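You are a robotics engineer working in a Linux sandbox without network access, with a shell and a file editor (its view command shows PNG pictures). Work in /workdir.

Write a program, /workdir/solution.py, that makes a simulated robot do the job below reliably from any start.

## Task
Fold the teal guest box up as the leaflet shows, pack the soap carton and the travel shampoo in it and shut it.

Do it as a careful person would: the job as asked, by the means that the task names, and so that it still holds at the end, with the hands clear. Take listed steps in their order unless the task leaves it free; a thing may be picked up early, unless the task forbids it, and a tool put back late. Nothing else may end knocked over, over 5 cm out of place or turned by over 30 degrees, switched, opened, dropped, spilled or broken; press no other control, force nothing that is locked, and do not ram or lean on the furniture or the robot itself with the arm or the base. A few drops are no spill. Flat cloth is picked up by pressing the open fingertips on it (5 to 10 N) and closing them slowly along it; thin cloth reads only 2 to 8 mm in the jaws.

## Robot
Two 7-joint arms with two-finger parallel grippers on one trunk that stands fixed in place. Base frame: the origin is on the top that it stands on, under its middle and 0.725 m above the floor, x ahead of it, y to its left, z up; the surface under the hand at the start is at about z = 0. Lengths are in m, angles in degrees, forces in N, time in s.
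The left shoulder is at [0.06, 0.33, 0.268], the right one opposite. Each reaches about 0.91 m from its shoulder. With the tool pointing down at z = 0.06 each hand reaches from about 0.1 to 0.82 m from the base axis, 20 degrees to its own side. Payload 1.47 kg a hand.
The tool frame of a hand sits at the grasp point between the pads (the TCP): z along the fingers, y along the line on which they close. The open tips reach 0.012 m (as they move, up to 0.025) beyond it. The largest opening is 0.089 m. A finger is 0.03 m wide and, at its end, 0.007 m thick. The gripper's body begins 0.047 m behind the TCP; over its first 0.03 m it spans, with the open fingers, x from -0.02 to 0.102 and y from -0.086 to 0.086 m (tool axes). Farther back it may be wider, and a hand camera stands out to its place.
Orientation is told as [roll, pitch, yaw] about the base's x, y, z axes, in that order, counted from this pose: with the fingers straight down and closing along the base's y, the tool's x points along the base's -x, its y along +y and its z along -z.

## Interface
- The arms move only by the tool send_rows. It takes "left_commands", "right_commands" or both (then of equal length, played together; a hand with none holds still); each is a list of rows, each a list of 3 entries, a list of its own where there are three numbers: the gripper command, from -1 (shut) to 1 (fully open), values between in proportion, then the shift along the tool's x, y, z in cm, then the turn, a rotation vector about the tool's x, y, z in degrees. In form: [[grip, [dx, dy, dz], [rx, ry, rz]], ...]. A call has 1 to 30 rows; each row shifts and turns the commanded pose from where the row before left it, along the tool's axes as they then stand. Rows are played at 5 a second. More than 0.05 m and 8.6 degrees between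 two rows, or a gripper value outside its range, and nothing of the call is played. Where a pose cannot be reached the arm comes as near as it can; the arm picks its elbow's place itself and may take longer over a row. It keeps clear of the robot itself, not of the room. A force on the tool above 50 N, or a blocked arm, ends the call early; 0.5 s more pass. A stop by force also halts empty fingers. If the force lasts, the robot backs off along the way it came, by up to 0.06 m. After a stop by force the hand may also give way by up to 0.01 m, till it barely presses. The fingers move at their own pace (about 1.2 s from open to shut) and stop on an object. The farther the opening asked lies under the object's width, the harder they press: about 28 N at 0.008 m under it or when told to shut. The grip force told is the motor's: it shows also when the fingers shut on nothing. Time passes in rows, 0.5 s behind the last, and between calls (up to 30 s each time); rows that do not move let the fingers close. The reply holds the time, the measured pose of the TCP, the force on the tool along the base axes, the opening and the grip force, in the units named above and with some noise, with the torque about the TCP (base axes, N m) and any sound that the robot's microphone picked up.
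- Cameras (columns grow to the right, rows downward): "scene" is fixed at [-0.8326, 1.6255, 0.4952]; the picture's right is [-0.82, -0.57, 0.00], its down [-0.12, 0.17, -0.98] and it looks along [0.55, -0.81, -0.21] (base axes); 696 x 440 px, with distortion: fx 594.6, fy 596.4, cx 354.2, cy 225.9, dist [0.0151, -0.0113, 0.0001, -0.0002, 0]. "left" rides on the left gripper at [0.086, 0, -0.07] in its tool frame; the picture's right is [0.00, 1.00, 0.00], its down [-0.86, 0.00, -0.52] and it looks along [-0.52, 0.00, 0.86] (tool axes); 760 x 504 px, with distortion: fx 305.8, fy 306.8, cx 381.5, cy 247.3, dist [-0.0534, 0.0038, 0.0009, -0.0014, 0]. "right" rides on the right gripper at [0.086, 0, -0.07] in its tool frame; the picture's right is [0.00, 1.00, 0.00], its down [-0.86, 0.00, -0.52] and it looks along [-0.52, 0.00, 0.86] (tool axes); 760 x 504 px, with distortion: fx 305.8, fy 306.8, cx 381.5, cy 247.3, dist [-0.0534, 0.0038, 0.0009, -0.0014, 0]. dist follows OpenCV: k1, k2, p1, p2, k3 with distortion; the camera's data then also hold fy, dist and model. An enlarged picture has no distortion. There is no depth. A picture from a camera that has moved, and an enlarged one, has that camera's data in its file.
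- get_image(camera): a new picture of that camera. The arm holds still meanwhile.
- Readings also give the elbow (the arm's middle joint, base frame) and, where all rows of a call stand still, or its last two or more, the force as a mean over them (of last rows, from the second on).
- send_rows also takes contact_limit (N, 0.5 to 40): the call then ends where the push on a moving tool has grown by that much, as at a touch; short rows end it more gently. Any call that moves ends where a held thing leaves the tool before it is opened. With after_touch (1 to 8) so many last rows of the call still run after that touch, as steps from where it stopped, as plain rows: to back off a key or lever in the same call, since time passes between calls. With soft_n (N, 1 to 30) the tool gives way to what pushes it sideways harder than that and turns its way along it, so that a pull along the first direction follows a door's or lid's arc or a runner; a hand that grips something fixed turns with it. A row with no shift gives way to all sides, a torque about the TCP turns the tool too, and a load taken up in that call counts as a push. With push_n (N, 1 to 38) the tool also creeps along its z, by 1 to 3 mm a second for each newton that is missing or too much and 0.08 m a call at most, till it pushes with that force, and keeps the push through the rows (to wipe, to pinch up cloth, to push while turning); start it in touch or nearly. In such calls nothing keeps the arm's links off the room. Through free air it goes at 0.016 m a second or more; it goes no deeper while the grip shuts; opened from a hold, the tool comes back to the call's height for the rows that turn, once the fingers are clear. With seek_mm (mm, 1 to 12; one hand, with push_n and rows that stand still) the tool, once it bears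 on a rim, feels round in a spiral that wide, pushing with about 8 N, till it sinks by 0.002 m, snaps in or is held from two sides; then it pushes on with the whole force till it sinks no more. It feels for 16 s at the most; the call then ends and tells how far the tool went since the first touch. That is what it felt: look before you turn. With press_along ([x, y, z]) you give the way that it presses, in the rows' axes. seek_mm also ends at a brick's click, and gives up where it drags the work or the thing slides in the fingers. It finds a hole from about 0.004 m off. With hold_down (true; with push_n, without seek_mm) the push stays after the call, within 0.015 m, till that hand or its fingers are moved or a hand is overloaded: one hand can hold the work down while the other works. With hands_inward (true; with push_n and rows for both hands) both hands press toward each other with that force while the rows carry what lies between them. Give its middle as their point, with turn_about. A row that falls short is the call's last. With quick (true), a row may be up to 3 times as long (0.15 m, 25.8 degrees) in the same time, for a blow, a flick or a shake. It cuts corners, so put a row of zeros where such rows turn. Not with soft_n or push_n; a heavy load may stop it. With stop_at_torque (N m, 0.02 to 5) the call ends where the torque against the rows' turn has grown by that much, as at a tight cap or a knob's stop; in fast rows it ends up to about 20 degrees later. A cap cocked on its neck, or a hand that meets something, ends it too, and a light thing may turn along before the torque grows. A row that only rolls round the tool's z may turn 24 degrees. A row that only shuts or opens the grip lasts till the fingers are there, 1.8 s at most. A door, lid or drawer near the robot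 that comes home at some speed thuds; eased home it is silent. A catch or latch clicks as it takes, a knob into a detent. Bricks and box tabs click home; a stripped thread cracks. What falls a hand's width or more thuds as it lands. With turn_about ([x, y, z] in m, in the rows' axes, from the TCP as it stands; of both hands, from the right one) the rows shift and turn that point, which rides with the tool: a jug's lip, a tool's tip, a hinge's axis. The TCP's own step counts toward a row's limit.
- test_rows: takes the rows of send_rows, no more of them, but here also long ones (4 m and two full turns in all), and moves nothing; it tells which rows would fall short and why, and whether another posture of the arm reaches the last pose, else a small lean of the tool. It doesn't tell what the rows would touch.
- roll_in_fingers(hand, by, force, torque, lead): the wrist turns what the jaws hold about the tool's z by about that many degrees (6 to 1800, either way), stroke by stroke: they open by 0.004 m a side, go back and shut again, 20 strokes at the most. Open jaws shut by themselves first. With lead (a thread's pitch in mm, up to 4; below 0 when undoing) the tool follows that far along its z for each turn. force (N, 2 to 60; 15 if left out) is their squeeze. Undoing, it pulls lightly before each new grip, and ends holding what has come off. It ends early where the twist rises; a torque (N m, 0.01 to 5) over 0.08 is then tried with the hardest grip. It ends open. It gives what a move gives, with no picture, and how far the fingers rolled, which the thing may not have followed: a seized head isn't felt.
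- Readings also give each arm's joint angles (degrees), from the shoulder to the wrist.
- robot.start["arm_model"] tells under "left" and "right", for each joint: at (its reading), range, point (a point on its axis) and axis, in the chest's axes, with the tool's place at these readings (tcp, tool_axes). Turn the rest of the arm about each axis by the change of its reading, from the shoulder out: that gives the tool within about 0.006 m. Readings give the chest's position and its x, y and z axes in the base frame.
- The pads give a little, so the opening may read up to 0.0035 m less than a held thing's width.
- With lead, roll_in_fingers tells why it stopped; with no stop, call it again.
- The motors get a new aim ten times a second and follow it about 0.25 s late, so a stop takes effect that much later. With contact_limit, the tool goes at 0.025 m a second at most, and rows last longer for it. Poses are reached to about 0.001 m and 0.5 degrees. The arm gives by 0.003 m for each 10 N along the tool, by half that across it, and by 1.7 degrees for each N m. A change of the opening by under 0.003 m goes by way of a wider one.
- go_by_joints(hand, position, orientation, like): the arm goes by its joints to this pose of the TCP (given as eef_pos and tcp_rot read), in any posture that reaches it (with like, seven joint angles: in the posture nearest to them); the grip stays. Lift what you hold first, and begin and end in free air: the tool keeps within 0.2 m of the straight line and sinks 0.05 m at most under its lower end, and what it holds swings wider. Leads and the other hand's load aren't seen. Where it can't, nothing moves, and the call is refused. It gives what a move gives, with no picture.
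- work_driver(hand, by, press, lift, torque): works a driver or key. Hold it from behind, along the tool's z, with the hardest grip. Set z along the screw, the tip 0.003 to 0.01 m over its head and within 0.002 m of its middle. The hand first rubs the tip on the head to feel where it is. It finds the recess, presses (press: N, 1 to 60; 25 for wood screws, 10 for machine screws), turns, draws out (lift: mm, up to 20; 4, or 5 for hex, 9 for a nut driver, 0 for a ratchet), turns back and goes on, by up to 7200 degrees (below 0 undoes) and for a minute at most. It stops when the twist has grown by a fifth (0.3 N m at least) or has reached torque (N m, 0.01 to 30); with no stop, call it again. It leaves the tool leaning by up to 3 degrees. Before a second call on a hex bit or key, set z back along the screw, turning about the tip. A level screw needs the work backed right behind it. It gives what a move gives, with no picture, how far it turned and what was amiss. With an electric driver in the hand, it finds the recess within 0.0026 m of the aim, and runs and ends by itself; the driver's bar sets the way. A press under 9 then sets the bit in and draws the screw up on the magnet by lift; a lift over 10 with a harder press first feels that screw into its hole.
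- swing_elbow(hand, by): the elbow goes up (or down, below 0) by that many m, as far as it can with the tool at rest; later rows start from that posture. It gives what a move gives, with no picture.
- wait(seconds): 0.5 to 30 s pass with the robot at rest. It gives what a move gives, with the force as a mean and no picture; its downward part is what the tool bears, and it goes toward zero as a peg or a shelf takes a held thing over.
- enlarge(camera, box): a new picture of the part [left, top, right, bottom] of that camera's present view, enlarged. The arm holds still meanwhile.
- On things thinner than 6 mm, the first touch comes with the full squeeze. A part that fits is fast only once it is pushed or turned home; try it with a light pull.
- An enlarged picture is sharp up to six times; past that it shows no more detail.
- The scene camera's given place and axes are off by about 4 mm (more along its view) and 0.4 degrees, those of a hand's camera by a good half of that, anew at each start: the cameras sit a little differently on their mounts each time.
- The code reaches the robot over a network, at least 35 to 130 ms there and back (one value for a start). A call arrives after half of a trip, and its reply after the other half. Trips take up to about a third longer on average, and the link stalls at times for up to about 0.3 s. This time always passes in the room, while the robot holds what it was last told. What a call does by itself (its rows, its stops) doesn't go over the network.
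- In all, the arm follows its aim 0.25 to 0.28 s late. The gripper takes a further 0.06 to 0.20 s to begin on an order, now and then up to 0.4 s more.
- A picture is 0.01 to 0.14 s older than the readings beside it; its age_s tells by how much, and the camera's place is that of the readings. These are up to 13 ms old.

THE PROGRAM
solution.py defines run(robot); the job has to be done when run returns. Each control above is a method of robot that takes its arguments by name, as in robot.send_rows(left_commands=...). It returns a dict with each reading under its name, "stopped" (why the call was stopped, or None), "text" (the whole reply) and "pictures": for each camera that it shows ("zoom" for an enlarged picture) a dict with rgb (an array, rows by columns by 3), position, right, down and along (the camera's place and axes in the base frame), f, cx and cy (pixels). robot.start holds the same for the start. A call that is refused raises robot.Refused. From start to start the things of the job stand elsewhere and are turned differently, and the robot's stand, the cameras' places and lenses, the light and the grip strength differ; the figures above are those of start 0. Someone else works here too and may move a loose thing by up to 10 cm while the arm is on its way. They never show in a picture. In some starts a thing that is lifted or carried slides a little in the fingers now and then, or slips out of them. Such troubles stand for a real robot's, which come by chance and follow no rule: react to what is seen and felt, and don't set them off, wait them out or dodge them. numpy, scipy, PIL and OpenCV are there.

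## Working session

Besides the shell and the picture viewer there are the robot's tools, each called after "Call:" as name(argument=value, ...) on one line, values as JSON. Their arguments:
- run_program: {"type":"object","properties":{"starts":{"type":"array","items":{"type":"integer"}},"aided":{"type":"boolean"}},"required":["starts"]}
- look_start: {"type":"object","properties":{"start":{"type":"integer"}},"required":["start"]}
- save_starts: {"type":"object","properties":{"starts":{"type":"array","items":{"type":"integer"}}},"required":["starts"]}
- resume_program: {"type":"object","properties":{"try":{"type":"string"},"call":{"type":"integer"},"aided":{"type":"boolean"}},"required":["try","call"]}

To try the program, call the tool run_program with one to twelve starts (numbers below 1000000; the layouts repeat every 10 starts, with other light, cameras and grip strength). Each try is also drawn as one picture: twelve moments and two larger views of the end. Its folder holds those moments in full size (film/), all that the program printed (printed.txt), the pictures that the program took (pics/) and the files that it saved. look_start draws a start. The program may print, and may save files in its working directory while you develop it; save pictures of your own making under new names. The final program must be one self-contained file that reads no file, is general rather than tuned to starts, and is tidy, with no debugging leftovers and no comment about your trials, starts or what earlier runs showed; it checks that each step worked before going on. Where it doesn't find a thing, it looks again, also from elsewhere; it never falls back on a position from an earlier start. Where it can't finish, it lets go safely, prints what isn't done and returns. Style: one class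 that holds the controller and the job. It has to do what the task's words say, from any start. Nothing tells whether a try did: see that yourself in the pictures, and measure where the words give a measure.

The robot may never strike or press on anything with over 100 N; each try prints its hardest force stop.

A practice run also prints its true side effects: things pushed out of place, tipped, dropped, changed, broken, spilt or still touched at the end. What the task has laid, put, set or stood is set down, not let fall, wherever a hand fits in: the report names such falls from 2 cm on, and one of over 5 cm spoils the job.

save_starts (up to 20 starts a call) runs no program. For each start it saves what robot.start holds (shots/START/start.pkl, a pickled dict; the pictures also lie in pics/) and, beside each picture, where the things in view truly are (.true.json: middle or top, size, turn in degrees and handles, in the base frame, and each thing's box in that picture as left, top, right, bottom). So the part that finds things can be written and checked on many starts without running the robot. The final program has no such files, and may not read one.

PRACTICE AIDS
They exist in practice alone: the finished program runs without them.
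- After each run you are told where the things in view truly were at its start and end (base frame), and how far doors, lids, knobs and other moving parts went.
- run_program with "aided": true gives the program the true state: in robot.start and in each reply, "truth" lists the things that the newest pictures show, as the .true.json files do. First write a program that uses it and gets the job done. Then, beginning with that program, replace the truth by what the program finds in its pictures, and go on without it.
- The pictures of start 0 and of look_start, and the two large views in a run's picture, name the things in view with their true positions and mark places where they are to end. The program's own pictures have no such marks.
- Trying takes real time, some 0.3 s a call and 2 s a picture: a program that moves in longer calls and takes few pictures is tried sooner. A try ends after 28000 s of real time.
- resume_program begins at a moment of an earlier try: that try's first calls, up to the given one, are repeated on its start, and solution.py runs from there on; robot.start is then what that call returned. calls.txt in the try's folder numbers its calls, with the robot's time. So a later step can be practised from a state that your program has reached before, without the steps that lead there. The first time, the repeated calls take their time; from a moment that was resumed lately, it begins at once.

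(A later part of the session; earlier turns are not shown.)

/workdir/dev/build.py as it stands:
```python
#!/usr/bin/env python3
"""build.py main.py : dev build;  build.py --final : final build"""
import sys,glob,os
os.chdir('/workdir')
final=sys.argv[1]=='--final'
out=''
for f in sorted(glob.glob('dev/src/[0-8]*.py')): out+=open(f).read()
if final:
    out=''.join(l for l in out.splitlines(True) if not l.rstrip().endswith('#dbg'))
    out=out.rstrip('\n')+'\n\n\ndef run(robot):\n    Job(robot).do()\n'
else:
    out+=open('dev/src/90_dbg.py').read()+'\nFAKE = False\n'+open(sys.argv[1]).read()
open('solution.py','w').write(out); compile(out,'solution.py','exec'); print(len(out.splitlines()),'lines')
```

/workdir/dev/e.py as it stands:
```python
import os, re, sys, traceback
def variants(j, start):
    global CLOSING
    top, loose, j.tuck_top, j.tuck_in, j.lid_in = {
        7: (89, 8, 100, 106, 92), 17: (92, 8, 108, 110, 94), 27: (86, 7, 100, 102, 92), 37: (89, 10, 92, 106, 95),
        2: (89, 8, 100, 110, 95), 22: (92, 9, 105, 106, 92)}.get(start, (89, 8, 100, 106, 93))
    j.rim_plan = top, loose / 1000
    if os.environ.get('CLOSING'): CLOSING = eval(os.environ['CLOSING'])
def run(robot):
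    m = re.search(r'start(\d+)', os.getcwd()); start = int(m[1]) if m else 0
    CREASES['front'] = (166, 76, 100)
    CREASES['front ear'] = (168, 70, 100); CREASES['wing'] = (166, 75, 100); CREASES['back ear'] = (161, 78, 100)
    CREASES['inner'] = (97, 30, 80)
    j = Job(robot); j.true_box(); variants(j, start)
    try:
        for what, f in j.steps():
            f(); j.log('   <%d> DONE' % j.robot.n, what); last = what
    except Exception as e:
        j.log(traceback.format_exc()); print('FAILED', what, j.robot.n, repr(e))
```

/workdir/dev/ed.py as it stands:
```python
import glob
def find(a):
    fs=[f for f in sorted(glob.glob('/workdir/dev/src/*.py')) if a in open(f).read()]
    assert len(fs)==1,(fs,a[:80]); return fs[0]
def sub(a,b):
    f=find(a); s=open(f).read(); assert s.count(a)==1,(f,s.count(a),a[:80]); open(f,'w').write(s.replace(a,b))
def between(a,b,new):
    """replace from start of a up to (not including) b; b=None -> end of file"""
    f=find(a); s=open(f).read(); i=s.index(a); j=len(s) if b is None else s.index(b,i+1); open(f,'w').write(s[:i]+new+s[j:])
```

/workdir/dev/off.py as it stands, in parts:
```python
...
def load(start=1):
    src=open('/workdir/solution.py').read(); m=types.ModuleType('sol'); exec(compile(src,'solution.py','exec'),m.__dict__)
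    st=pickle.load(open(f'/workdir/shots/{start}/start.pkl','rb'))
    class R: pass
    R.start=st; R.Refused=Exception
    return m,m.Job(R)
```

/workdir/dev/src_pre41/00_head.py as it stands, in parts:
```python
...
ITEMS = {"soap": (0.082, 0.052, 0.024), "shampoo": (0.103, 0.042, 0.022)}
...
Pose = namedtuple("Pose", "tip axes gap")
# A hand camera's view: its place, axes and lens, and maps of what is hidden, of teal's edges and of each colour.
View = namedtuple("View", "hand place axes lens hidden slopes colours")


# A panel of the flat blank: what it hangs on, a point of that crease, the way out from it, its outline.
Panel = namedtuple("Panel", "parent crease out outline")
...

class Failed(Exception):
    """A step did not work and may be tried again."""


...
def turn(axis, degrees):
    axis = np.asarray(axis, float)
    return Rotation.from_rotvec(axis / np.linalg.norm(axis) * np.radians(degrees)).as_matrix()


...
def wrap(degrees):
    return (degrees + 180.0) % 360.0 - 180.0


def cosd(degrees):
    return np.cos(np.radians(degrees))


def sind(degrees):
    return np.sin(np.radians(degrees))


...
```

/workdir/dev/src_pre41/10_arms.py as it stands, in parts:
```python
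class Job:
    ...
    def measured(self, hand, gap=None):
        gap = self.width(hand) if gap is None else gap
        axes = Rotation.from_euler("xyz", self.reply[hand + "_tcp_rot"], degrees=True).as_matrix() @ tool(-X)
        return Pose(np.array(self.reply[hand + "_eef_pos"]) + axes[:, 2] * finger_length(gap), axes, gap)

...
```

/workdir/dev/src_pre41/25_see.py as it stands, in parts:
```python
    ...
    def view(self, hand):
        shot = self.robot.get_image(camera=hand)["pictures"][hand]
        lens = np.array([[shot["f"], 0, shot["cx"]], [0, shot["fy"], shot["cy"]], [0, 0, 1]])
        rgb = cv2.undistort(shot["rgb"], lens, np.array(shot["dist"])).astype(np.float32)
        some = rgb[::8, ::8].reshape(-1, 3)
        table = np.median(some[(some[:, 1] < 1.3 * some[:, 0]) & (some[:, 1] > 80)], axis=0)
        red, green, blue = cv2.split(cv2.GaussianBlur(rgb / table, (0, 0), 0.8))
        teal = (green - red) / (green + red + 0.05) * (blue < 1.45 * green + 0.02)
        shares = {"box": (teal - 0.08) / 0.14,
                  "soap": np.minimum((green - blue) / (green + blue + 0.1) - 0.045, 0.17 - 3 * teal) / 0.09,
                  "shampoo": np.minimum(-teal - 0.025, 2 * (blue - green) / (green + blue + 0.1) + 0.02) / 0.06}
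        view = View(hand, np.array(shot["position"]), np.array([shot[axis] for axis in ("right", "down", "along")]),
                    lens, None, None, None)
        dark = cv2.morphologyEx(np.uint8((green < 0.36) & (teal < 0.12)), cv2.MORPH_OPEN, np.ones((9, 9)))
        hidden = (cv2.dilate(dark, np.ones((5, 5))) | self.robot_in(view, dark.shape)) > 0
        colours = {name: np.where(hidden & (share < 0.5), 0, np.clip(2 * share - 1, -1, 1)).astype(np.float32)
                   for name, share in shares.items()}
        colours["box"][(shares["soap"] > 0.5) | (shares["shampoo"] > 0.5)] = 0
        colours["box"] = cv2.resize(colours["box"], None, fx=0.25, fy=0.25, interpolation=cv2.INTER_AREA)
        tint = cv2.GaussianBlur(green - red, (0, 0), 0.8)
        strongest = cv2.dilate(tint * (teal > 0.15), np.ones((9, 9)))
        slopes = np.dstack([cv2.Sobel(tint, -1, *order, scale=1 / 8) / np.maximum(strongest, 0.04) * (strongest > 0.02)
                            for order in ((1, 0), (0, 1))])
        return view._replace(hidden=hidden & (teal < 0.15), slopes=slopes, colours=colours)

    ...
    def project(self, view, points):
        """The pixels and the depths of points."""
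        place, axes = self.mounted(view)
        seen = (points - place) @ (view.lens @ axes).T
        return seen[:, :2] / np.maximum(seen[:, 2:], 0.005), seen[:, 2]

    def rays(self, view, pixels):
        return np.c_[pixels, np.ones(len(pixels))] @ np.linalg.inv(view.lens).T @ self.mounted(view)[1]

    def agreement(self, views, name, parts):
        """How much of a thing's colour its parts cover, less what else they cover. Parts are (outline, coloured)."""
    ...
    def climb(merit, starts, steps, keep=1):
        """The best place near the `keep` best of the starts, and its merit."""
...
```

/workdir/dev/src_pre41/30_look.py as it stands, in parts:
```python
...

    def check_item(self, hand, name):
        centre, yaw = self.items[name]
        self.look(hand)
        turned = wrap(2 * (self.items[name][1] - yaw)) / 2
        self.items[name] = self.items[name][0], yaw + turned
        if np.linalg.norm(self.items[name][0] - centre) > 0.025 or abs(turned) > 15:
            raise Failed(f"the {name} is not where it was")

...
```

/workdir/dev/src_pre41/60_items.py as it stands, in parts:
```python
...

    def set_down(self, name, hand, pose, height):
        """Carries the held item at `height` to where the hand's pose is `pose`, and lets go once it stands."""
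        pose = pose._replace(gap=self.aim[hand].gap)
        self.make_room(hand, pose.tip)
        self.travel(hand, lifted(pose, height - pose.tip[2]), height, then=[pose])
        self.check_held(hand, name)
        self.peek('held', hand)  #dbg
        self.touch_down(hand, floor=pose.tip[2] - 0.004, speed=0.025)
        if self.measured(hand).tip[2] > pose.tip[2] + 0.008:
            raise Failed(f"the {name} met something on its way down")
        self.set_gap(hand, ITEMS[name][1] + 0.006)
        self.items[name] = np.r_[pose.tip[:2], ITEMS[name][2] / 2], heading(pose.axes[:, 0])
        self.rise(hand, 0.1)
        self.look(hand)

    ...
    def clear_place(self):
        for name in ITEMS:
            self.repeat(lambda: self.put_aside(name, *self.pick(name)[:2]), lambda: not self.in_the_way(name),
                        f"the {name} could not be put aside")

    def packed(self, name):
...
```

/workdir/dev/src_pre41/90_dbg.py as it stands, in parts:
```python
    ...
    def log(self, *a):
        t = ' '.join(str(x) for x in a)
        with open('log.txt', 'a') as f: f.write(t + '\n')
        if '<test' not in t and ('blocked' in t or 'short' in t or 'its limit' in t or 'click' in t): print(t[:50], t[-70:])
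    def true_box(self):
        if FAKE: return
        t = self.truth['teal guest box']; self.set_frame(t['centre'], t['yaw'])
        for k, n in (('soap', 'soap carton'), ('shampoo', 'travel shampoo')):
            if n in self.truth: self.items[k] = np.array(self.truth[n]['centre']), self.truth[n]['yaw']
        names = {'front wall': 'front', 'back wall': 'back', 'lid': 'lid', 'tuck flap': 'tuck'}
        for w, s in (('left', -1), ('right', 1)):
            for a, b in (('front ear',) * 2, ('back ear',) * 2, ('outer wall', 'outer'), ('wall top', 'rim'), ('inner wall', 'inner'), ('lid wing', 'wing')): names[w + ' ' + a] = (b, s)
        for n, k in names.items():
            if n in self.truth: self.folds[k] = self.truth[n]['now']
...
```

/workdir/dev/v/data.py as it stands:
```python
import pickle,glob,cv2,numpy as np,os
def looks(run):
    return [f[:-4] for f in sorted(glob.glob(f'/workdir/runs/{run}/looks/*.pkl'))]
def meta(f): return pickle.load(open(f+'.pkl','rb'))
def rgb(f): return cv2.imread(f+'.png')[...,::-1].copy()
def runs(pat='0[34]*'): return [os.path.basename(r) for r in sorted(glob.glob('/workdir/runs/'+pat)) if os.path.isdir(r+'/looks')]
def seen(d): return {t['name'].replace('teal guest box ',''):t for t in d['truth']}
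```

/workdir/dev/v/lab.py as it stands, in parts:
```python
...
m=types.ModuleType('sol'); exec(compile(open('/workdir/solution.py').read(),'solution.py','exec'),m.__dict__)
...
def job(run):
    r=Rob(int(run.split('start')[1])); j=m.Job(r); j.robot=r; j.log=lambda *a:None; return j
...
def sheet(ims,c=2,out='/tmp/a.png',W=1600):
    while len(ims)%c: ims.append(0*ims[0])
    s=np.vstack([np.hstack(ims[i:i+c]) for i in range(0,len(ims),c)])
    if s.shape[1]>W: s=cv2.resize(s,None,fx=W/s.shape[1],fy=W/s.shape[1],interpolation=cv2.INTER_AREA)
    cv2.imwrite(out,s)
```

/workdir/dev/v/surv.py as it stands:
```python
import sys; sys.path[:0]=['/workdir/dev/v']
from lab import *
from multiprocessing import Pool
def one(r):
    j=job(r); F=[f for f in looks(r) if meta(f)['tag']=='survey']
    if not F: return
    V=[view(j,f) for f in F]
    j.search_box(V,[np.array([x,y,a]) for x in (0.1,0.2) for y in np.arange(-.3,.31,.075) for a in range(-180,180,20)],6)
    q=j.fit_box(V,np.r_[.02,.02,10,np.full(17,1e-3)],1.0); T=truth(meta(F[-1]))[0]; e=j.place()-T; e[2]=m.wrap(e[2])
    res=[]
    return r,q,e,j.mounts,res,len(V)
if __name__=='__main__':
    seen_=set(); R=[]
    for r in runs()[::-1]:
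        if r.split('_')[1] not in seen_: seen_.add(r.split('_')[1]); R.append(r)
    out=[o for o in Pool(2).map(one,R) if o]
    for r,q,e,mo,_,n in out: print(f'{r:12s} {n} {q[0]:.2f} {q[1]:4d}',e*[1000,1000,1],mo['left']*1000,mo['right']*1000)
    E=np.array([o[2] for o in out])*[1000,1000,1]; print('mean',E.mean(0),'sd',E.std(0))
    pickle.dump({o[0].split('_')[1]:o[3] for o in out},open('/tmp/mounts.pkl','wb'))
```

```bash
cd /workdir/dev; python3 - <<'EOF'
from ed import *
sub('''View = namedtuple("View", "hand place axes lens hidden slopes colours")

''','''View = namedtuple("View", "hand place axes lens hidden slopes colours")
# Soap or shampoo as it lies: its middle, the heading of its length, and its length, width and height.
Item = namedtuple("Item", "centre yaw size")
''')
sub('''class Failed(Exception):''','''def item_parts(name, size):
    """The corners of an item's convex parts about its middle, and whether each part has the item's colour."""
    def block(first, last):
        return np.array([(x, y, z) for x in (first, last) for y in (-0.5, 0.5) for z in (-0.5, 0.5)]) * size

    if name == "soap":
        return [(block(-0.5, 0.5), 1)]
    cap = np.array([(x * size[0], 0.01 * cosd(a), 0.01 * sind(a)) for x in (0.325, 0.5) for a in range(0, 360, 45)])
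    return [(cap, 1), (block(-0.41, 0.325), 0), (block(-0.49, -0.41), 1), (block(-0.5, -0.49), 0)]


class Failed(Exception):''')
sub('''        colours["box"][(shares["soap"] > 0.5) | (shares["shampoo"] > 0.5)] = 0
''','''        for name in ITEMS:
            colours[name][shares["box"] > 0.5] = -0.2
            colours["box"][shares[name] > 0.5] = 0
''')
s=open('src/25_see.py').read()
s+='''    # ------------------------------------------------------------------ finding soap and shampoo

    def colour_spots(self, views, name):
        """The places on the table over which the views show patches of an item's colour, largest first."""
        spots = []
        for view in views:
            mask = cv2.morphologyEx(np.uint8(view.colours[name] > 0.3), cv2.MORPH_OPEN, np.ones((3, 3)))
            _, _, stats, middles = cv2.connectedComponentsWithStats(mask)
            for area, ray in zip(stats[1:, cv2.CC_STAT_AREA], self.rays(view, middles[1:])):
                spot = view.place + ray * (0.015 - view.place[2]) / min(ray[2], -1e-6)
                if area > 12 and -0.08 < spot[0] < 0.55 and abs(spot[1]) < 0.9:
                    spots.append((area, spot[:2]))
        return [spot for _, spot in sorted(spots, key=lambda spot: -spot[0])]

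    def find_item(self, views, name, least):
        """The item as it lies flat or on its side, if at least `least` pixels of the views bear it out."""
        length, width, height = ITEMS[name]
        to_cap, spots, found = 0.41 * length * (name == "shampoo"), self.colour_spots(views, name)[:5], []
        starts = [np.r_[spot - to_cap * np.array([cosd(yaw), sind(yaw)]), yaw] for spot in spots
                  for yaw in range(0, 360 if to_cap else 180, 15)]
        for size, trust in (((length, width, height), 1.0), ((length, height, width), 0.93)) * bool(spots):
            def cover(place, views=views, parts=item_parts(name, size), z=size[2] / 2):
                frame, centre = turn(Z, place[2]), np.r_[place[:2], z]
                return self.agreement(views, name, [(outline @ frame.T + centre, tint) for outline, tint in parts])

            place = self.climb(cover, starts, [0.008, 0.008, 8], 2)[0]
            place, merit = self.climb(cover, [place], [0.003, 0.003, 3])
            area = cover(place, [view._replace(colours={name: abs(view.colours[name])}) for view in views])
            self.log(f'   <item {name} {place.round(3)} {size[1]} merit {merit:.0f} area {area:.0f}')  #dbg
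            if merit > max(least, 0.4 * area):
                found.append((trust * merit, Item(np.r_[place[:2], size[2] / 2], place[2], size)))
        return max(found, key=lambda option: option[0])[1] if found else None

    def slid_in_fingers(self, view, name, cap):
        """How far (m) a held item's middle lies from the fingertips along the hand's x; its cap is on the side `cap`."""
        hand, parts = self.measured(view.hand), item_parts(name, self.items[name].size)

        def cover(slide):
            frame = hand.axes @ turn(Y, slide[2]) @ np.diag([cap, 1, 1])
            centre = hand.tip + hand.axes @ [slide[0], 0, slide[1]]
            return self.agreement([view], name, [(outline @ frame.T + centre, tint) for outline, tint in parts])

        starts = [np.array([along, 0.0, pitch]) for along in np.arange(-0.024, 0.025, 0.006) for pitch in (-15, 0, 15)]
        slide = self.climb(lambda slide: cover(slide) * (1 - 0.002 * abs(slide[2])), starts, [0.003, 0.003, 4], 2)[0]
        self.log(f'   <slid {name} {slide.round(4)} {cover(slide):.0f}')  #dbg
        return slide[0]

'''
open('src/25_see.py','w').write(s)
EOF
python3 build.py dev/e.py; cat > v/it1.py <<'EOF'
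import sys; sys.path[:0]=['/workdir/dev/v']
from lab import *
from multiprocessing import Pool
N={'soap':'soap carton','shampoo':'travel shampoo'}
def one(r):
    j=job(r); j.mounts=pickle.load(open('/tmp/mounts.pkl','rb'))[r.split('_')[1]]; L=[]; j.log=lambda s:L.append(s.split('merit')[1])
    F=[f for f in looks(r) if meta(f)['tag']=='survey']
    if not F: return ''
    V=[view(j,f) for f in F]; K=meta(F[-1])['known']; o=f'{r:12s}'
    for name in N:
        for n in sorted({4,len(V)}):
            L.clear(); t=time.process_time(); it=j.find_item(V[:n],name,30); t=time.process_time()-t; T=K[N[name]]
            if it is None: o+=f' | {name[:2]}{n} NONE {L}'; continue
            e=1000*(it.centre-T['centre'])[:2]; a=m.wrap(it.yaw-T['yaw']) if name=='shampoo' else m.wrap(2*(it.yaw-T['yaw']))/2
            o+=f" | {name[:2]}{n} {np.linalg.norm(e):.0f}mm {a:.0f}° {'EDGE' if it.size[1]<.03 else ''}{L[0].replace(' area ','/')}{L[1].split(' area')[0]} {t:.1f}s"
    return o
if __name__=='__main__':
    seen_=set(); R=[]
    for r in runs()[::-1]:
        if r.split('_')[1] not in seen_: seen_.add(r.split('_')[1]); R.append(r)
    print('\n'.join(Pool(2).map(one,R)))
EOF
ls /tmp/mounts.pkl || python3 v/surv.py | tail -1; python3 v/it1.py
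```

```text
1713 lines
/tmp/mounts.pkl
040_start9   | so4 0mm 0°  11627/12139 9625 0.1s | so5 0mm 0°  12170/12777 9908 0.2s | sh4 2mm 1°  123/157 -45 0.1s | sh5 2mm 1°  253/373 0 0.2s
040_start7   | so4 3mm 1°  13153/15165 10879 0.1s | sh4 3mm -1°  437/705 -65 0.2s
040_start6   | so4 0mm 0°  14887/16822 9616 0.1s | so5 0mm 0°  14887/16822 9616 0.2s | sh4 87mm -180°  118/176 115 0.2s | sh5 NONE [' 179 area 721', ' -40 area 513']
040_start4   | so4 1mm 0°  4317/4676 3675 0.1s | so5 0mm 0°  7501/7916 5481 0.1s | sh4 1mm 1°  1251/1866 282 0.2s | sh5 1mm 1°  1251/1866 282 0.3s
040_start37  | so4 2mm 1°  12849/15044 10721 0.1s | sh4 2mm -2°  427/688 -95 0.2s
040_start3   | so4 1mm -0°  11511/13383 10039 0.1s | so5 1mm -0°  11511/13383 10039 0.2s | sh4 1mm 2°  221/409 -21 0.1s | sh5 2mm 1°  493/766 -204 0.2s
040_start27  | so4 3mm 1°  13018/14935 10793 0.1s | sh4 3mm -1°  423/706 -89 0.2s
040_start22  | so4 1mm 1°  14690/15523 11097 0.1s | so5 1mm 1°  14690/15523 11097 0.2s | sh4 3mm -2°  282/564 148 0.1s | sh5 3mm -1°  562/966 70 0.2s
040_start2   | so4 1mm 1°  15059/15985 11493 0.1s | so5 1mm 1°  15059/15985 11493 0.2s | sh4 1mm -1°  413/660 239 0.2s | sh5 1mm 1°  723/1071 167 0.2s
040_start17  | so4 2mm 1°  12802/14831 10616 0.1s | sh4 3mm -1°  400/682 -105 0.2s
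040_start1   | so4 1mm 1°  11659/12955 7494 0.1s | so5 1mm 1°  11645/13004 7494 0.2s | sh4 NONE [' -10 area 188', ' -23 area 143'] | sh5 1mm 1°  324/446 -61 0.2s
039_start12  | so4 0mm 1°  14605/15349 10942 0.1s | so5 0mm 1°  14605/15349 10942 0.2s | sh4 2mm -2°  291/573 151 0.1s | sh5 3mm -3°  551/980 51 0.2s
039_start11  | so4 1mm 1°  11966/12911 7523 0.1s | so5 1mm 1°  11962/12915 7523 0.2s | sh4 NONE [' 0 area 0', ' 0 area 0'] | sh5 0mm 3°  344/448 43 0.2s
037_start57  | so4 3mm 1°  12916/14884 10687 0.1s | sh4 2mm -1°  391/722 -86 0.2s
037_start47  | so4 1mm 2°  13379/15267 11064 0.1s | sh4 2mm 3°  362/714 -104 0.2s
036_start8   | so4 1mm -0°  16623/18419 11155 0.1s | so5 1mm -0°  16623/18419 11155 0.2s | sh4 3mm -1°  524/722 247 0.2s | sh5 5mm -3°  794/1200 317 0.2s
036_start5   | so4 858mm 70°  8850/10395 7865 0.1s | so5 858mm 70°  8850/10395 7865 0.1s | sh4 1mm -2°  1240/2011 589 0.2s | sh5 1mm -2°  1240/2011 589 0.3s
036_start0   | so4 2mm 3°  1561/2024 812 0.1s | so5 0mm 3°  3716/4393 2612 0.1s | sh4 2mm -1°  1129/1966 -26 0.2s | sh5 2mm -1°  1129/1966 -125 0.3s
```

```bash
cd /workdir/dev; cat > v/it2.py <<'EOF'
import sys; sys.path[:0]=['/workdir/dev/v']
from lab import *
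ims=[]
for r,name in (('036_start5','soap'),('040_start6','shampoo')):
    j=job(r); F=[f for f in looks(r) if meta(f)['tag']=='survey']
    for f in F:
        v=view(j,f); im=cv2.undistort(rgb(f),v.lens,np.array(meta(f)['cam']['dist']))[...,::-1].copy()
        im[v.hidden]=(im[v.hidden]*0.7+[60,0,40]).astype(np.uint8)
        cs,_=cv2.findContours(np.uint8(v.colours[name]>0.3),cv2.RETR_LIST,cv2.CHAIN_APPROX_SIMPLE); cv2.drawContours(im,cs,-1,(0,0,255),1); ims.append(im)
    print(r,[ (t['name'],t['centre']) for t in meta(F[-1])['known'].values() if 'teal' not in t['name']])
sheet(ims,3,W=1900)
EOF
python3 v/it2.py
```

```text
036_start5 [('soap carton', [0.199, -0.556, 0.012]), ('travel shampoo', [0.109, 0.173, 0.011])]
040_start6 [('soap carton', [0.174, 0.212, 0.012]), ('travel shampoo', [0.064, -0.527, 0.011]), ('leaflet', [0.515, -0.14, 0.133])]
```

View /tmp/a.png

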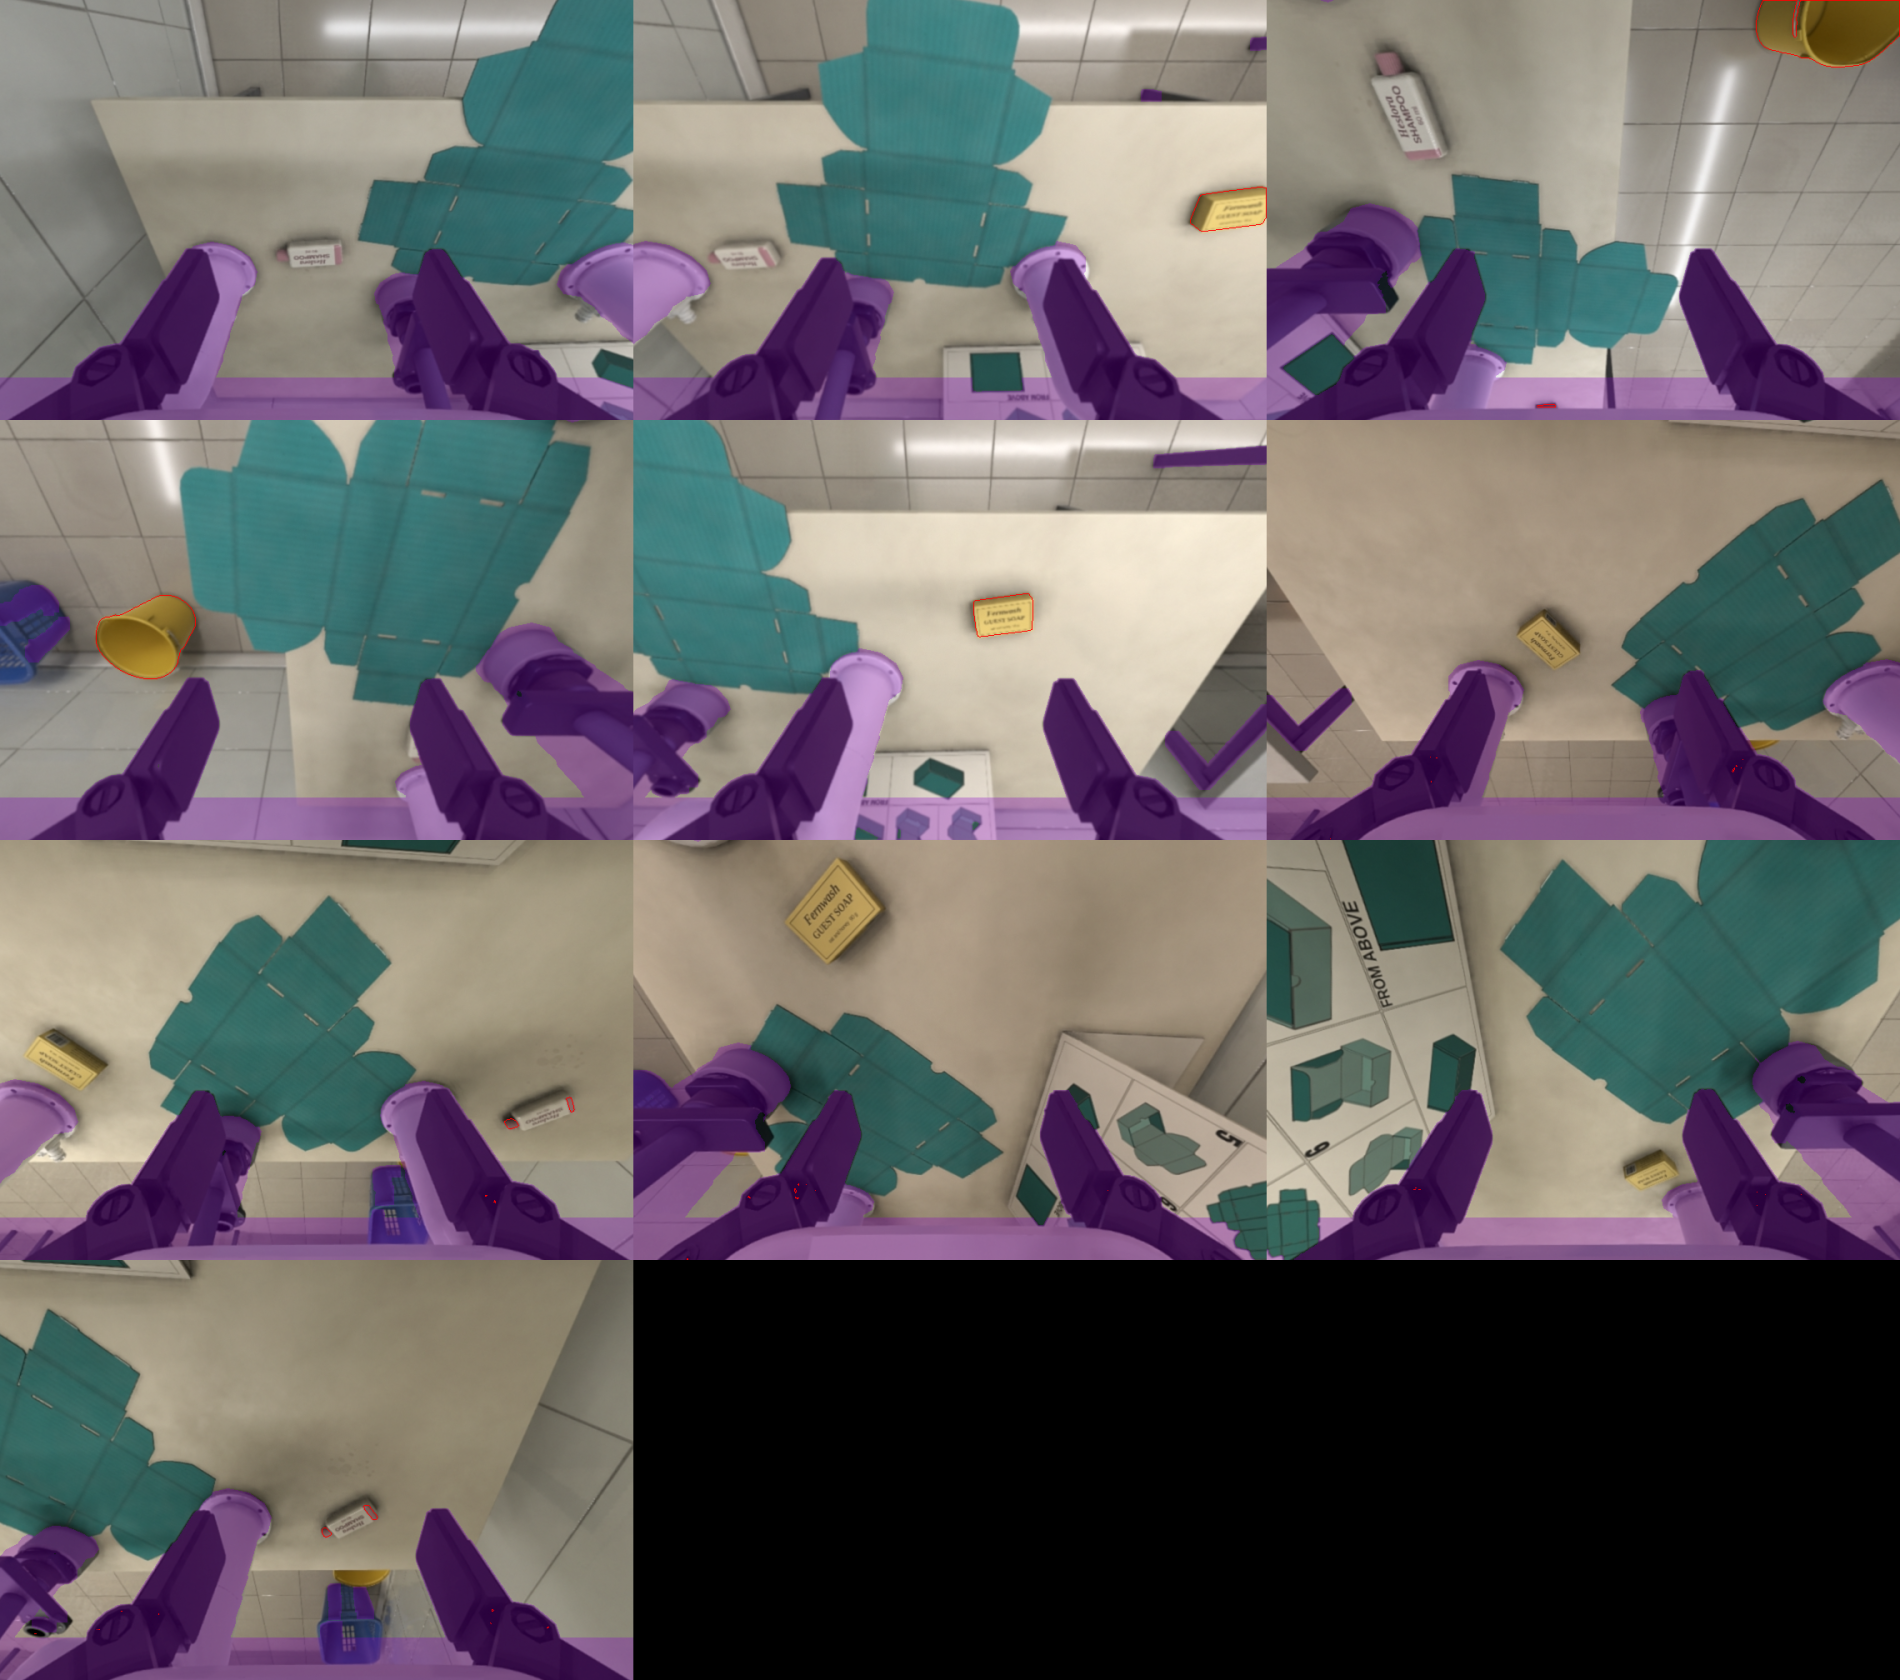

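```bash
cd /workdir/dev; cat > v/it3.py <<'EOF'
import sys; sys.path[:0]=['/workdir/dev/v']
from lab import *
np.set_printoptions(precision=2)
def wb(f,v):
    im=cv2.undistort(rgb(f),v.lens,np.array(meta(f)['cam']['dist'])).astype(np.float32); some=im[::8,::8].reshape(-1,3)
    return im/np.median(some[(some[:,1]<1.3*some[:,0])&(some[:,1]>80)],axis=0)
for r in ('036_start5','040_start6','040_start1','040_start9','036_start0'):
    j=job(r); F=[f for f in looks(r) if meta(f)['tag']=='survey']; V=[view(j,f) for f in F]
    for f,v in zip(F,V):
        im=wb(f,v); n,l,s,c=cv2.connectedComponentsWithStats(np.uint8(v.colours['soap']>.3))
        for k in range(1,n):
            if s[k,4]>300:
                p=im[l==k]; print(r,f[-3:],s[k,4],np.percentile((p[:,1]-p[:,2])/(p[:,1]+p[:,2]+.1),[10,50,90]),np.median(p,0))
    T=meta(F[-1])['known']['travel shampoo']; j.mounts=pickle.load(open('/tmp/mounts.pkl','rb'))[r.split('_')[1]]
    P=[(o@m.turn(m.Z,T['yaw']).T+T['centre'],t) for o,t in m.item_parts('shampoo',m.ITEMS['shampoo'])]
    print('  shampoo at truth',[(round(j.agreement([v],'shampoo',P)),round(j.agreement([v._replace(colours={'shampoo':abs(v.colours['shampoo'])})],'shampoo',P))) for v in V], np.array(j.colour_spots(V,'shampoo')).round(3).tolist())
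EOF
python3 v/it3.py
```

```text
036_start5 007 3905 [0.1726 0.1864 0.2156] [1.2573 1.1656 0.7838]
036_start5 011 11586 [0.2842 0.5039 0.6218] [0.6513 0.5203 0.1397]
036_start5 012 8600 [0.2603 0.42   0.5057] [0.9205 0.7586 0.3053]
036_start5 015 3167 [0.1645 0.1922 0.2087] [1.0537 0.9744 0.6497]
  shampoo at truth [(207, 417), (118, 297), (821, 1259), (13, 57), (0, 0)] [[0.106, 0.218], [0.108, 0.128], [0.104, 0.136], [0.111, 0.218], [0.112, 0.129], [0.101, 0.223], [0.105, 0.228]]
040_start6 006 2896 [0.1493 0.1762 0.2201] [1.0318 0.9716 0.6803]
040_start6 006 364 [0.1501 0.361  0.4711] [0.8025 0.6738 0.2705]
040_start6 007 3375 [0.1408 0.1626 0.2261] [1.1595 1.085  0.771 ]
040_start6 012 8043 [0.1491 0.1758 0.196 ] [1.0892 1.007  0.6942]
040_start6 013 1776 [0.1446 0.1724 0.2342] [1.0061 0.9314 0.6466]
040_start6 016 1142 [0.1802 0.4522 0.5339] [0.8705 0.7077 0.2455]
  shampoo at truth [(0, 0), (-32, 456), (0, 0), (0, 0), (114, 295)] [[0.04, -0.491], [0.085, -0.565], [0.085, -0.57], [0.038, -0.49]]
040_start1 005 3011 [0.1694 0.1887 0.2108] [1.1618 1.0732 0.7211]
040_start1 006 2837 [0.1625 0.207  0.2259] [1.2099 1.1081 0.7313]
040_start1 011 2016 [0.1548 0.1886 0.2189] [1.0879 1.0116 0.6688]
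040_start1 012 4627 [0.1724 0.1998 0.2143] [1.125  1.0443 0.7021]
  shampoo at truth [(112, 152), (0, 0), (0, 0), (0, 0), (162, 266)] [[0.112, 0.638], [0.112, 0.632], [0.082, 0.714]]
040_start9 003 1581 [0.1544 0.1969 0.2153] [0.9942 0.908  0.5921]
040_start9 004 2172 [0.1611 0.2115 0.2273] [1.0185 0.9295 0.604 ]
040_start9 010 1671 [0.1612 0.2015 0.2195] [0.9458 0.8726 0.5608]
040_start9 011 6653 [0.1768 0.2042 0.2177] [1.0388 0.9623 0.6242]
040_start9 011 451 [0.1274 0.2371 0.4252] [0.7284 0.6164 0.3154]
040_start9 014 606 [0.1573 0.2084 0.2337] [0.5871 0.5067 0.3077]
  shampoo at truth [(92, 138), (0, 0), (0, 0), (0, 0), (119, 205)] [[0.031, 0.577], [0.03, 0.581], [-0.017, 0.649], [-0.021, 0.649]]
036_start0 005 2233 [0.1049 0.1431 0.2101] [0.9752 0.9048 0.6443]
036_start0 006 558 [0.1815 0.3953 0.4911] [0.7943 0.6618 0.2645]
036_start0 011 2111 [0.2227 0.4664 0.5112] [0.8075 0.6568 0.2115]
036_start0 016 2294 [0.1444 0.161  0.2159] [1.1209 1.0476 0.7471]
036_start0 016 688 [0.1997 0.3782 0.4582] [0.7857 0.6614 0.2471]
  shampoo at truth [(167, 525), (271, 360), (141, 362), (487, 694), (0, 0)] [[0.24, -0.111], [0.152, -0.11], [0.239, -0.118], [0.237, -0.112], [0.152, -0.108], [0.15, -0.109], [0.238, -0.119], [0.15, -0.11]]
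```

```bash
cd /workdir/dev; cat > v/it4.py <<'EOF'
import sys; sys.path[:0]=['/workdir/dev/v']
from lab import *
ims=[]
for r,k in (('040_start6',1),('040_start6',4),('036_start0',0),('036_start5',1),('040_start22',1),('040_start22',4)):
    j=job(r); F=[f for f in looks(r) if meta(f)['tag']=='survey']; f=F[k]; v=view(j,f); j.mounts=pickle.load(open('/tmp/mounts.pkl','rb'))[r.split('_')[1]]
    T=meta(F[-1])['known']['travel shampoo']
    P=[(o@m.turn(m.Z,T['yaw']).T+T['centre'],t) for o,t in m.item_parts('shampoo',m.ITEMS['shampoo'])]
    x,y=j.project(v,np.array([T['centre']]))[0][0].astype(int); x=np.clip(x,60,700); y=np.clip(y,40,464)
    a=cv2.undistort(rgb(f),v.lens,np.array(meta(f)['cam']['dist']))[...,::-1]; b=cv2.cvtColor(np.uint8(127+127*v.colours['shampoo']),cv2.COLOR_GRAY2BGR)
    for im in (a,b):
        c=cv2.resize(im[y-40:y+40,x-60:x+60],None,fx=4,fy=4,interpolation=cv2.INTER_NEAREST)
        if im is b:
          for o,t in P:
            if t: cv2.polylines(c,[cv2.convexHull(np.int32((j.project(v,o)[0]+.5-[x-60,y-40])*4))],True,(0,0,255),1)
        ims.append(c)
sheet(ims,4,W=1920)
EOF
python3 v/it4.py
```

```text
(no output)
```

View /tmp/a.png

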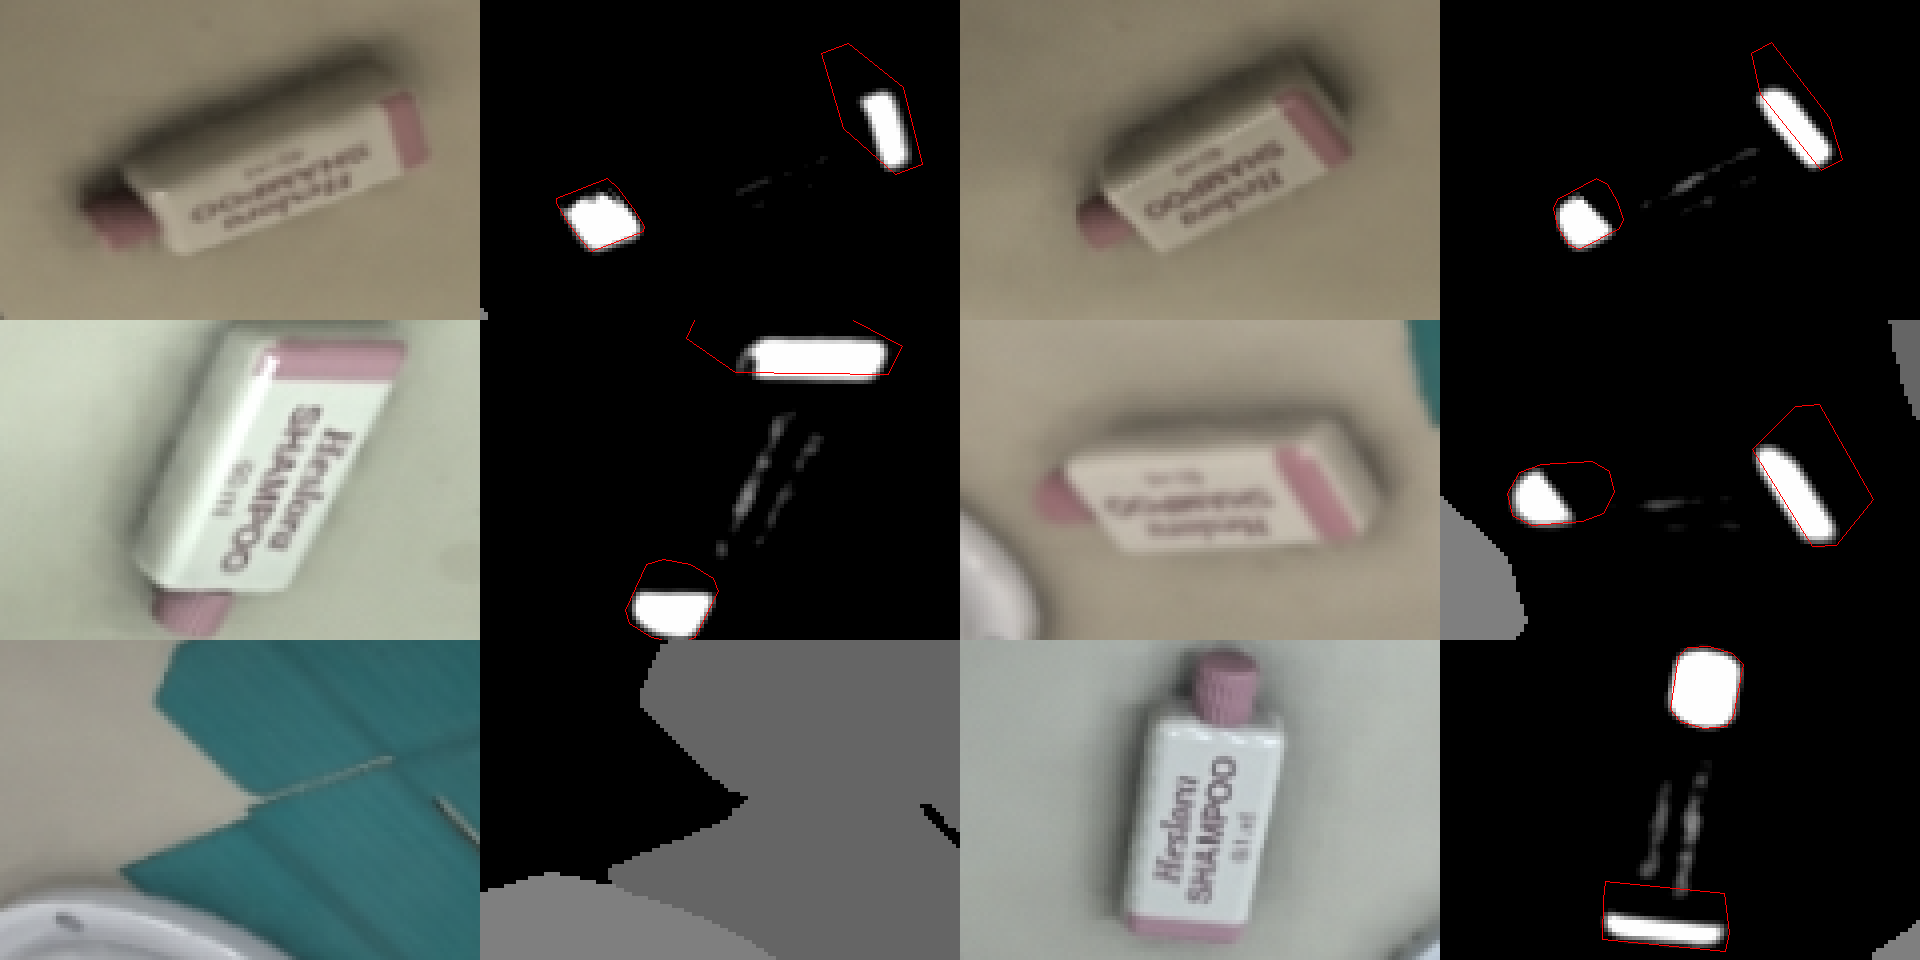

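```bash
cd /workdir/dev; python3 - <<'EOF'
from ed import *
between('def item_parts(name, size):','class Failed(Exception):','''def item_parts(name, size):
    """The corners of an item's convex parts about its middle, and whether each part has the item's colour."""
    def block(xs, ys=(-0.5, 0.5), zs=(-0.5, 0.5)):
        corners = np.array([(x, y, z) for x in xs for y in ys for z in zs]) * ITEMS[name]
        return corners if size[1] > size[2] else corners[:, [0, 2, 1]]

    if name == "soap":
        return [(block((-0.5, 0.5)), 1)]
    cap = np.array([(x * size[0], 0.0095 * cosd(a), 0.0095 * sind(a)) for x in (0.33, 0.5) for a in range(0, 360, 45)])
    bands = [(block((-0.495, -0.405), (-0.46, 0.46), [face]), 1) for face in (-0.5, 0.5)]
    return [(cap, 1), (block((-0.405, 0.33)), 0), (block((-0.495, -0.405)), 0)] + bands


''')
sub('''        shares = {"box": (teal - 0.08) / 0.14,
                  "soap": np.minimum((green - blue) / (green + blue + 0.1) - 0.045, 0.17 - 3 * teal) / 0.09,
                  "shampoo": np.minimum(-teal - 0.025, 2 * (blue - green) / (green + blue + 0.1) + 0.02) / 0.06}''',
'''        yellow = (green - blue) / (green + blue + 0.1)
        shares = {"box": (teal - 0.08) / 0.14,
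                  "soap": np.minimum(0.15 - abs(yellow - 0.195), 0.17 - 3 * teal) / 0.09,
                  "shampoo": np.minimum(-teal - 0.025, 0.02 - 2 * yellow) / 0.06}''')
sub('-0.08 < spot[0] < 0.55','-0.08 < spot[0] < 0.5')
EOF
python3 build.py dev/e.py; python3 v/it1.py | cut -c1-200
cat > v/it5.py <<'EOF'
import sys; sys.path[:0]=['/workdir/dev/v']
from lab import *
from multiprocessing import Pool
N={'soap':'soap carton','shampoo':'travel shampoo'}
def one(r):
    j=job(r); j.mounts=pickle.load(open('/tmp/mounts.pkl','rb'))[r.split('_')[1]]; L=[]; j.log=lambda s:L.append(s); out=[]
    for f in looks(r):
        d=meta(f)
        if not(d['tag'].startswith('check_item') or d['tag'] in('set_down','held')): continue
        v=view(j,f,d); p=m.Pose(*d['poses'][d['hand']])
        name=min(N,key=lambda n:np.linalg.norm(d['known'][N[n]]['centre']-p.tip) if N[n] in d['known'] else 9); T=d['known'][N[name]]; L.clear()
        inbox=np.linalg.norm((np.array(T['centre'])-d['centre'])[:2])<0.06
        if d['tag']=='held':
            if T['centre'][2]<0.03: continue
            j.items[name]=m.Item(None,0,m.ITEMS[name]); cap=np.sign(p.axes[:,0]@m.turn(m.Z,T['yaw'])[:,0]); s=j.slid_in_fingers(v,name,cap)
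            out.append((name+' held',f,1000*(s-p.axes[:,0]@(T['centre']-p.tip)),0,0,L[-1][9:]+str((1000*p.axes.T@(T['centre']-p.tip)).round(1)))); continue
        it=j.find_item([v],name,30); tag=name+' '+d['tag'][:8]+('B' if inbox else '')
        if it is None: out.append((tag,f,99,99,99,str(L))); continue
        e=1000*m.turn(m.Z,-T['yaw'])@(it.centre-T['centre']); a=m.wrap(it.yaw-T['yaw']) if name=='shampoo' else m.wrap(2*(it.yaw-T['yaw']))/2
        out.append((tag,f,e[0],e[1],a+100*(it.size[1]<.03),' '.join(l.split('merit')[1] for l in L)))
    return out
if __name__=='__main__':
    out=sum(Pool(2).map(one,runs('04*')+runs('03[6-9]*')),[]); tags={}
    for o in out: tags.setdefault(o[0],[]).append(o)
    for t,O in sorted(tags.items()):
        E=np.array([o[2:5] for o in O]); print(t,len(O),'med',np.median(E,0),'p90',np.percentile(abs(E),90,axis=0), O[0][5])
        for o in [o for o in O if max(abs(o[2]),abs(o[3]),abs(o[4]))>4.5][:6]: print('    ',o[1][14:].replace('/looks',''),np.array(o[2:5]),o[5][:150])
EOF
python3 v/it5.py
```

```text
1716 lines
040_start9   | so4 0mm 0°  11627/12139 9625 0.1s | so5 0mm 0°  12170/12776 9908 0.2s | sh4 1mm 1°  137/148 0 0.2s | sh5 2mm 1°  316/348 -6 0.2s
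040_start7   | so4 3mm 1°  13149/15161 10874 0.1s | sh4 2mm -2°  595/641 117 0.2s
040_start6   | so4 0mm 0°  14887/16821 9613 0.1s | so5 0mm 0°  14887/16821 9613 0.2s | sh4 2mm 5°  183/303 109 0.2s | sh5 2mm 3°  373/558 72 0.3s
040_start4   | so4 1mm 0°  4313/4672 3671 0.1s | so5 0mm 0°  7497/7912 5484 0.1s | sh4 1mm -0°  1628/1799 340 0.3s | sh5 1mm -0°  1628/1799 340 0.3s
040_start37  | so4 2mm 1°  12849/15044 10721 0.1s | sh4 1mm -1°  574/624 75 0.2s
040_start3   | so4 1mm -0°  11511/13383 10039 0.1s | so5 1mm -0°  11511/13383 10039 0.2s | sh4 1mm 2°  345/374 -7 0.2s | sh5 2mm -0°  644/730 -21 0.3s
040_start27  | so4 3mm 1°  12980/14897 10754 0.1s | sh4 3mm -1°  582/641 61 0.2s
040_start22  | so4 1mm 1°  14690/15523 11097 0.1s | so5 1mm 1°  14690/15523 11097 0.2s | sh4 1mm 2°  347/479 261 0.2s | sh5 2mm 0°  640/878 277 0.3s
040_start2   | so4 1mm 1°  15062/15975 11493 0.1s | so5 1mm 1°  15062/15975 11493 0.2s | sh4 1mm 2°  480/583 349 0.2s | sh5 1mm 2°  793/993 356 0.3s
040_start17  | so4 2mm 1°  12802/14831 10616 0.2s | sh4 2mm -1°  565/595 82 0.2s
040_start1   | so4 1mm 1°  11659/12955 7494 0.1s | so5 1mm 1°  11645/13004 7494 0.2s | sh4 NONE [' 44 area 127', ' -1 area 1'] | sh5 2mm 1°  425/442 -12 0.2s
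039_start12  | so4 0mm 1°  14605/15349 10942 0.1s | so5 0mm 1°  14605/15349 10942 0.2s | sh4 0mm 1°  358/496 270 0.2s | sh5 1mm 1°  639/885 273 0.3s
039_start11  | so4 1mm 1°  11969/12910 7523 0.1s | so5 1mm 1°  11959/12916 7523 0.2s | sh4 NONE [' 38 area 137', ' 0 area 0'] | sh5 1mm 2°  445/471 57 0.2s
037_start57  | so4 3mm 1°  12915/14882 10685 0.1s | sh4 2mm -2°  560/605 90 0.2s
037_start47  | so4 1mm 1°  13405/15228 11062 0.1s | sh4 1mm -1°  542/576 44 0.2s
036_start8   | so4 1mm -0°  16622/18418 11154 0.1s | so5 1mm -0°  16622/18418 11154 0.2s | sh4 2mm 1°  537/680 353 0.2s | sh5 2mm 0°  878/1098 460 0.3s
036_start5   | so4 6mm -2°  3831/4032 3388 0.1s | so5 2mm -0°  6796/7305 6111 0.1s | sh4 1mm 1°  1570/1754 829 0.3s | sh5 1mm 1°  1570/1754 829 0.3s
036_start0   | so4 2mm 3°  1561/2024 812 0.1s | so5 1mm 3°  3735/4373 2612 0.1s | sh4 1mm -1°  1478/1748 81 0.3s | sh5 1mm -1°  1478/1748 191 0.3s
shampoo check_it 36 med [ 1.5  0.3 -0. ] p90 [2.7 2.1 1.9]  1115 area 1122  1300 area 1380
     040_start1/402 [ 2.6  6.3 93.4]  1115 area 1122  1300 area 1380
     036_start5/037 [-85.3 -10.8  21. ]  631 area 917  0 area 162
     039_start4/092 [99 99 99] []
shampoo held 34 med [-1.7  0.   0. ] p90 [6.8 0.  0. ] shampoo [-0.0011  0.0021  0.7412] 3752[ 0.6 -0.6 -0.6]
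     040_start2/405 [-8.5  0.   0. ] shampoo [-0.0257  0.0097 21.1326] 2549[-17.2   0.2   9.5]
     040_start22/349 [-9.1  0.   0. ] shampoo [-0.0266  0.0049 17.4568] 2321[-17.5  -0.    9.3]
     037_start12/337 [-5.9  0.   0. ] shampoo [-0.0233  0.0031 18.1849] 2393[-17.4   0.3   9.9]
     037_start4/057 [-7.  0.  0.] shampoo [  0.0004   0.0268 -44.2015] 2979[ 7.4  0.7 18.8]
     038_start4/058 [-8.5  0.   0. ] shampoo [  0.0011   0.0282 -37.082 ] 2634[ 9.6  0.8 18.6]
     039_start12/413 [-6.3  0.   0. ] shampoo [-0.0242  0.0037 18.8201] 2431[-17.9  -0.3   9.5]
shampoo set_down 19 med [ 1.3 -0.1 -0.1] p90 [3.2 1.6 1. ]  1245 area 1542  797 area 909
     036_start5/047 [-86.3  21.9 -17.3]  723 area 1198  197 area 1820
shampoo set_downB 15 med [-0.1 -0.8  0.4] p90 [1.1 2.  0.9]  985 area 1588  741 area 1190
soap check_it 75 med [-0.6 -0.1  0.3] p90 [2.  1.3 1. ]  12248 area 12316  6853 area 9842
     040_start7/015 [-5.6  0.9  0.6]  6860 area 7330  4445 area 8765
     037_start7/015 [-5.2  0.8  0.8]  6870 area 7352  4498 area 8389
     039_start17/013 [-6.6  0.1  0.3]  7103 area 7627  4629 area 8612
soap held 70 med [0.1 0.  0. ] p90 [1.9 0.  0. ] soap [ 0.0003 -0.0014  0.7139] 25957[ 0.7 -0.5 -1.2]
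     036_start17/019 [6.8 0.  0. ] soap [-0.0118 -0.0017 35.7138] 12365[-18.6   0.3   6.5]
     037_start47/020 [5. 0. 0.] soap [-0.014   0.0011 34.6243] 12775[-19.   -0.1   6.5]
soap set_down 55 med [-0.6 -0.3 -0.1] p90 [1.9 1.2 0.7]  10653 area 10872  5970 area 8450
soap set_downB 15 med [-1.9 -0.4  0.3] p90 [2.9 1.2 0.7]  10771 area 10881  6879 area 7831
```

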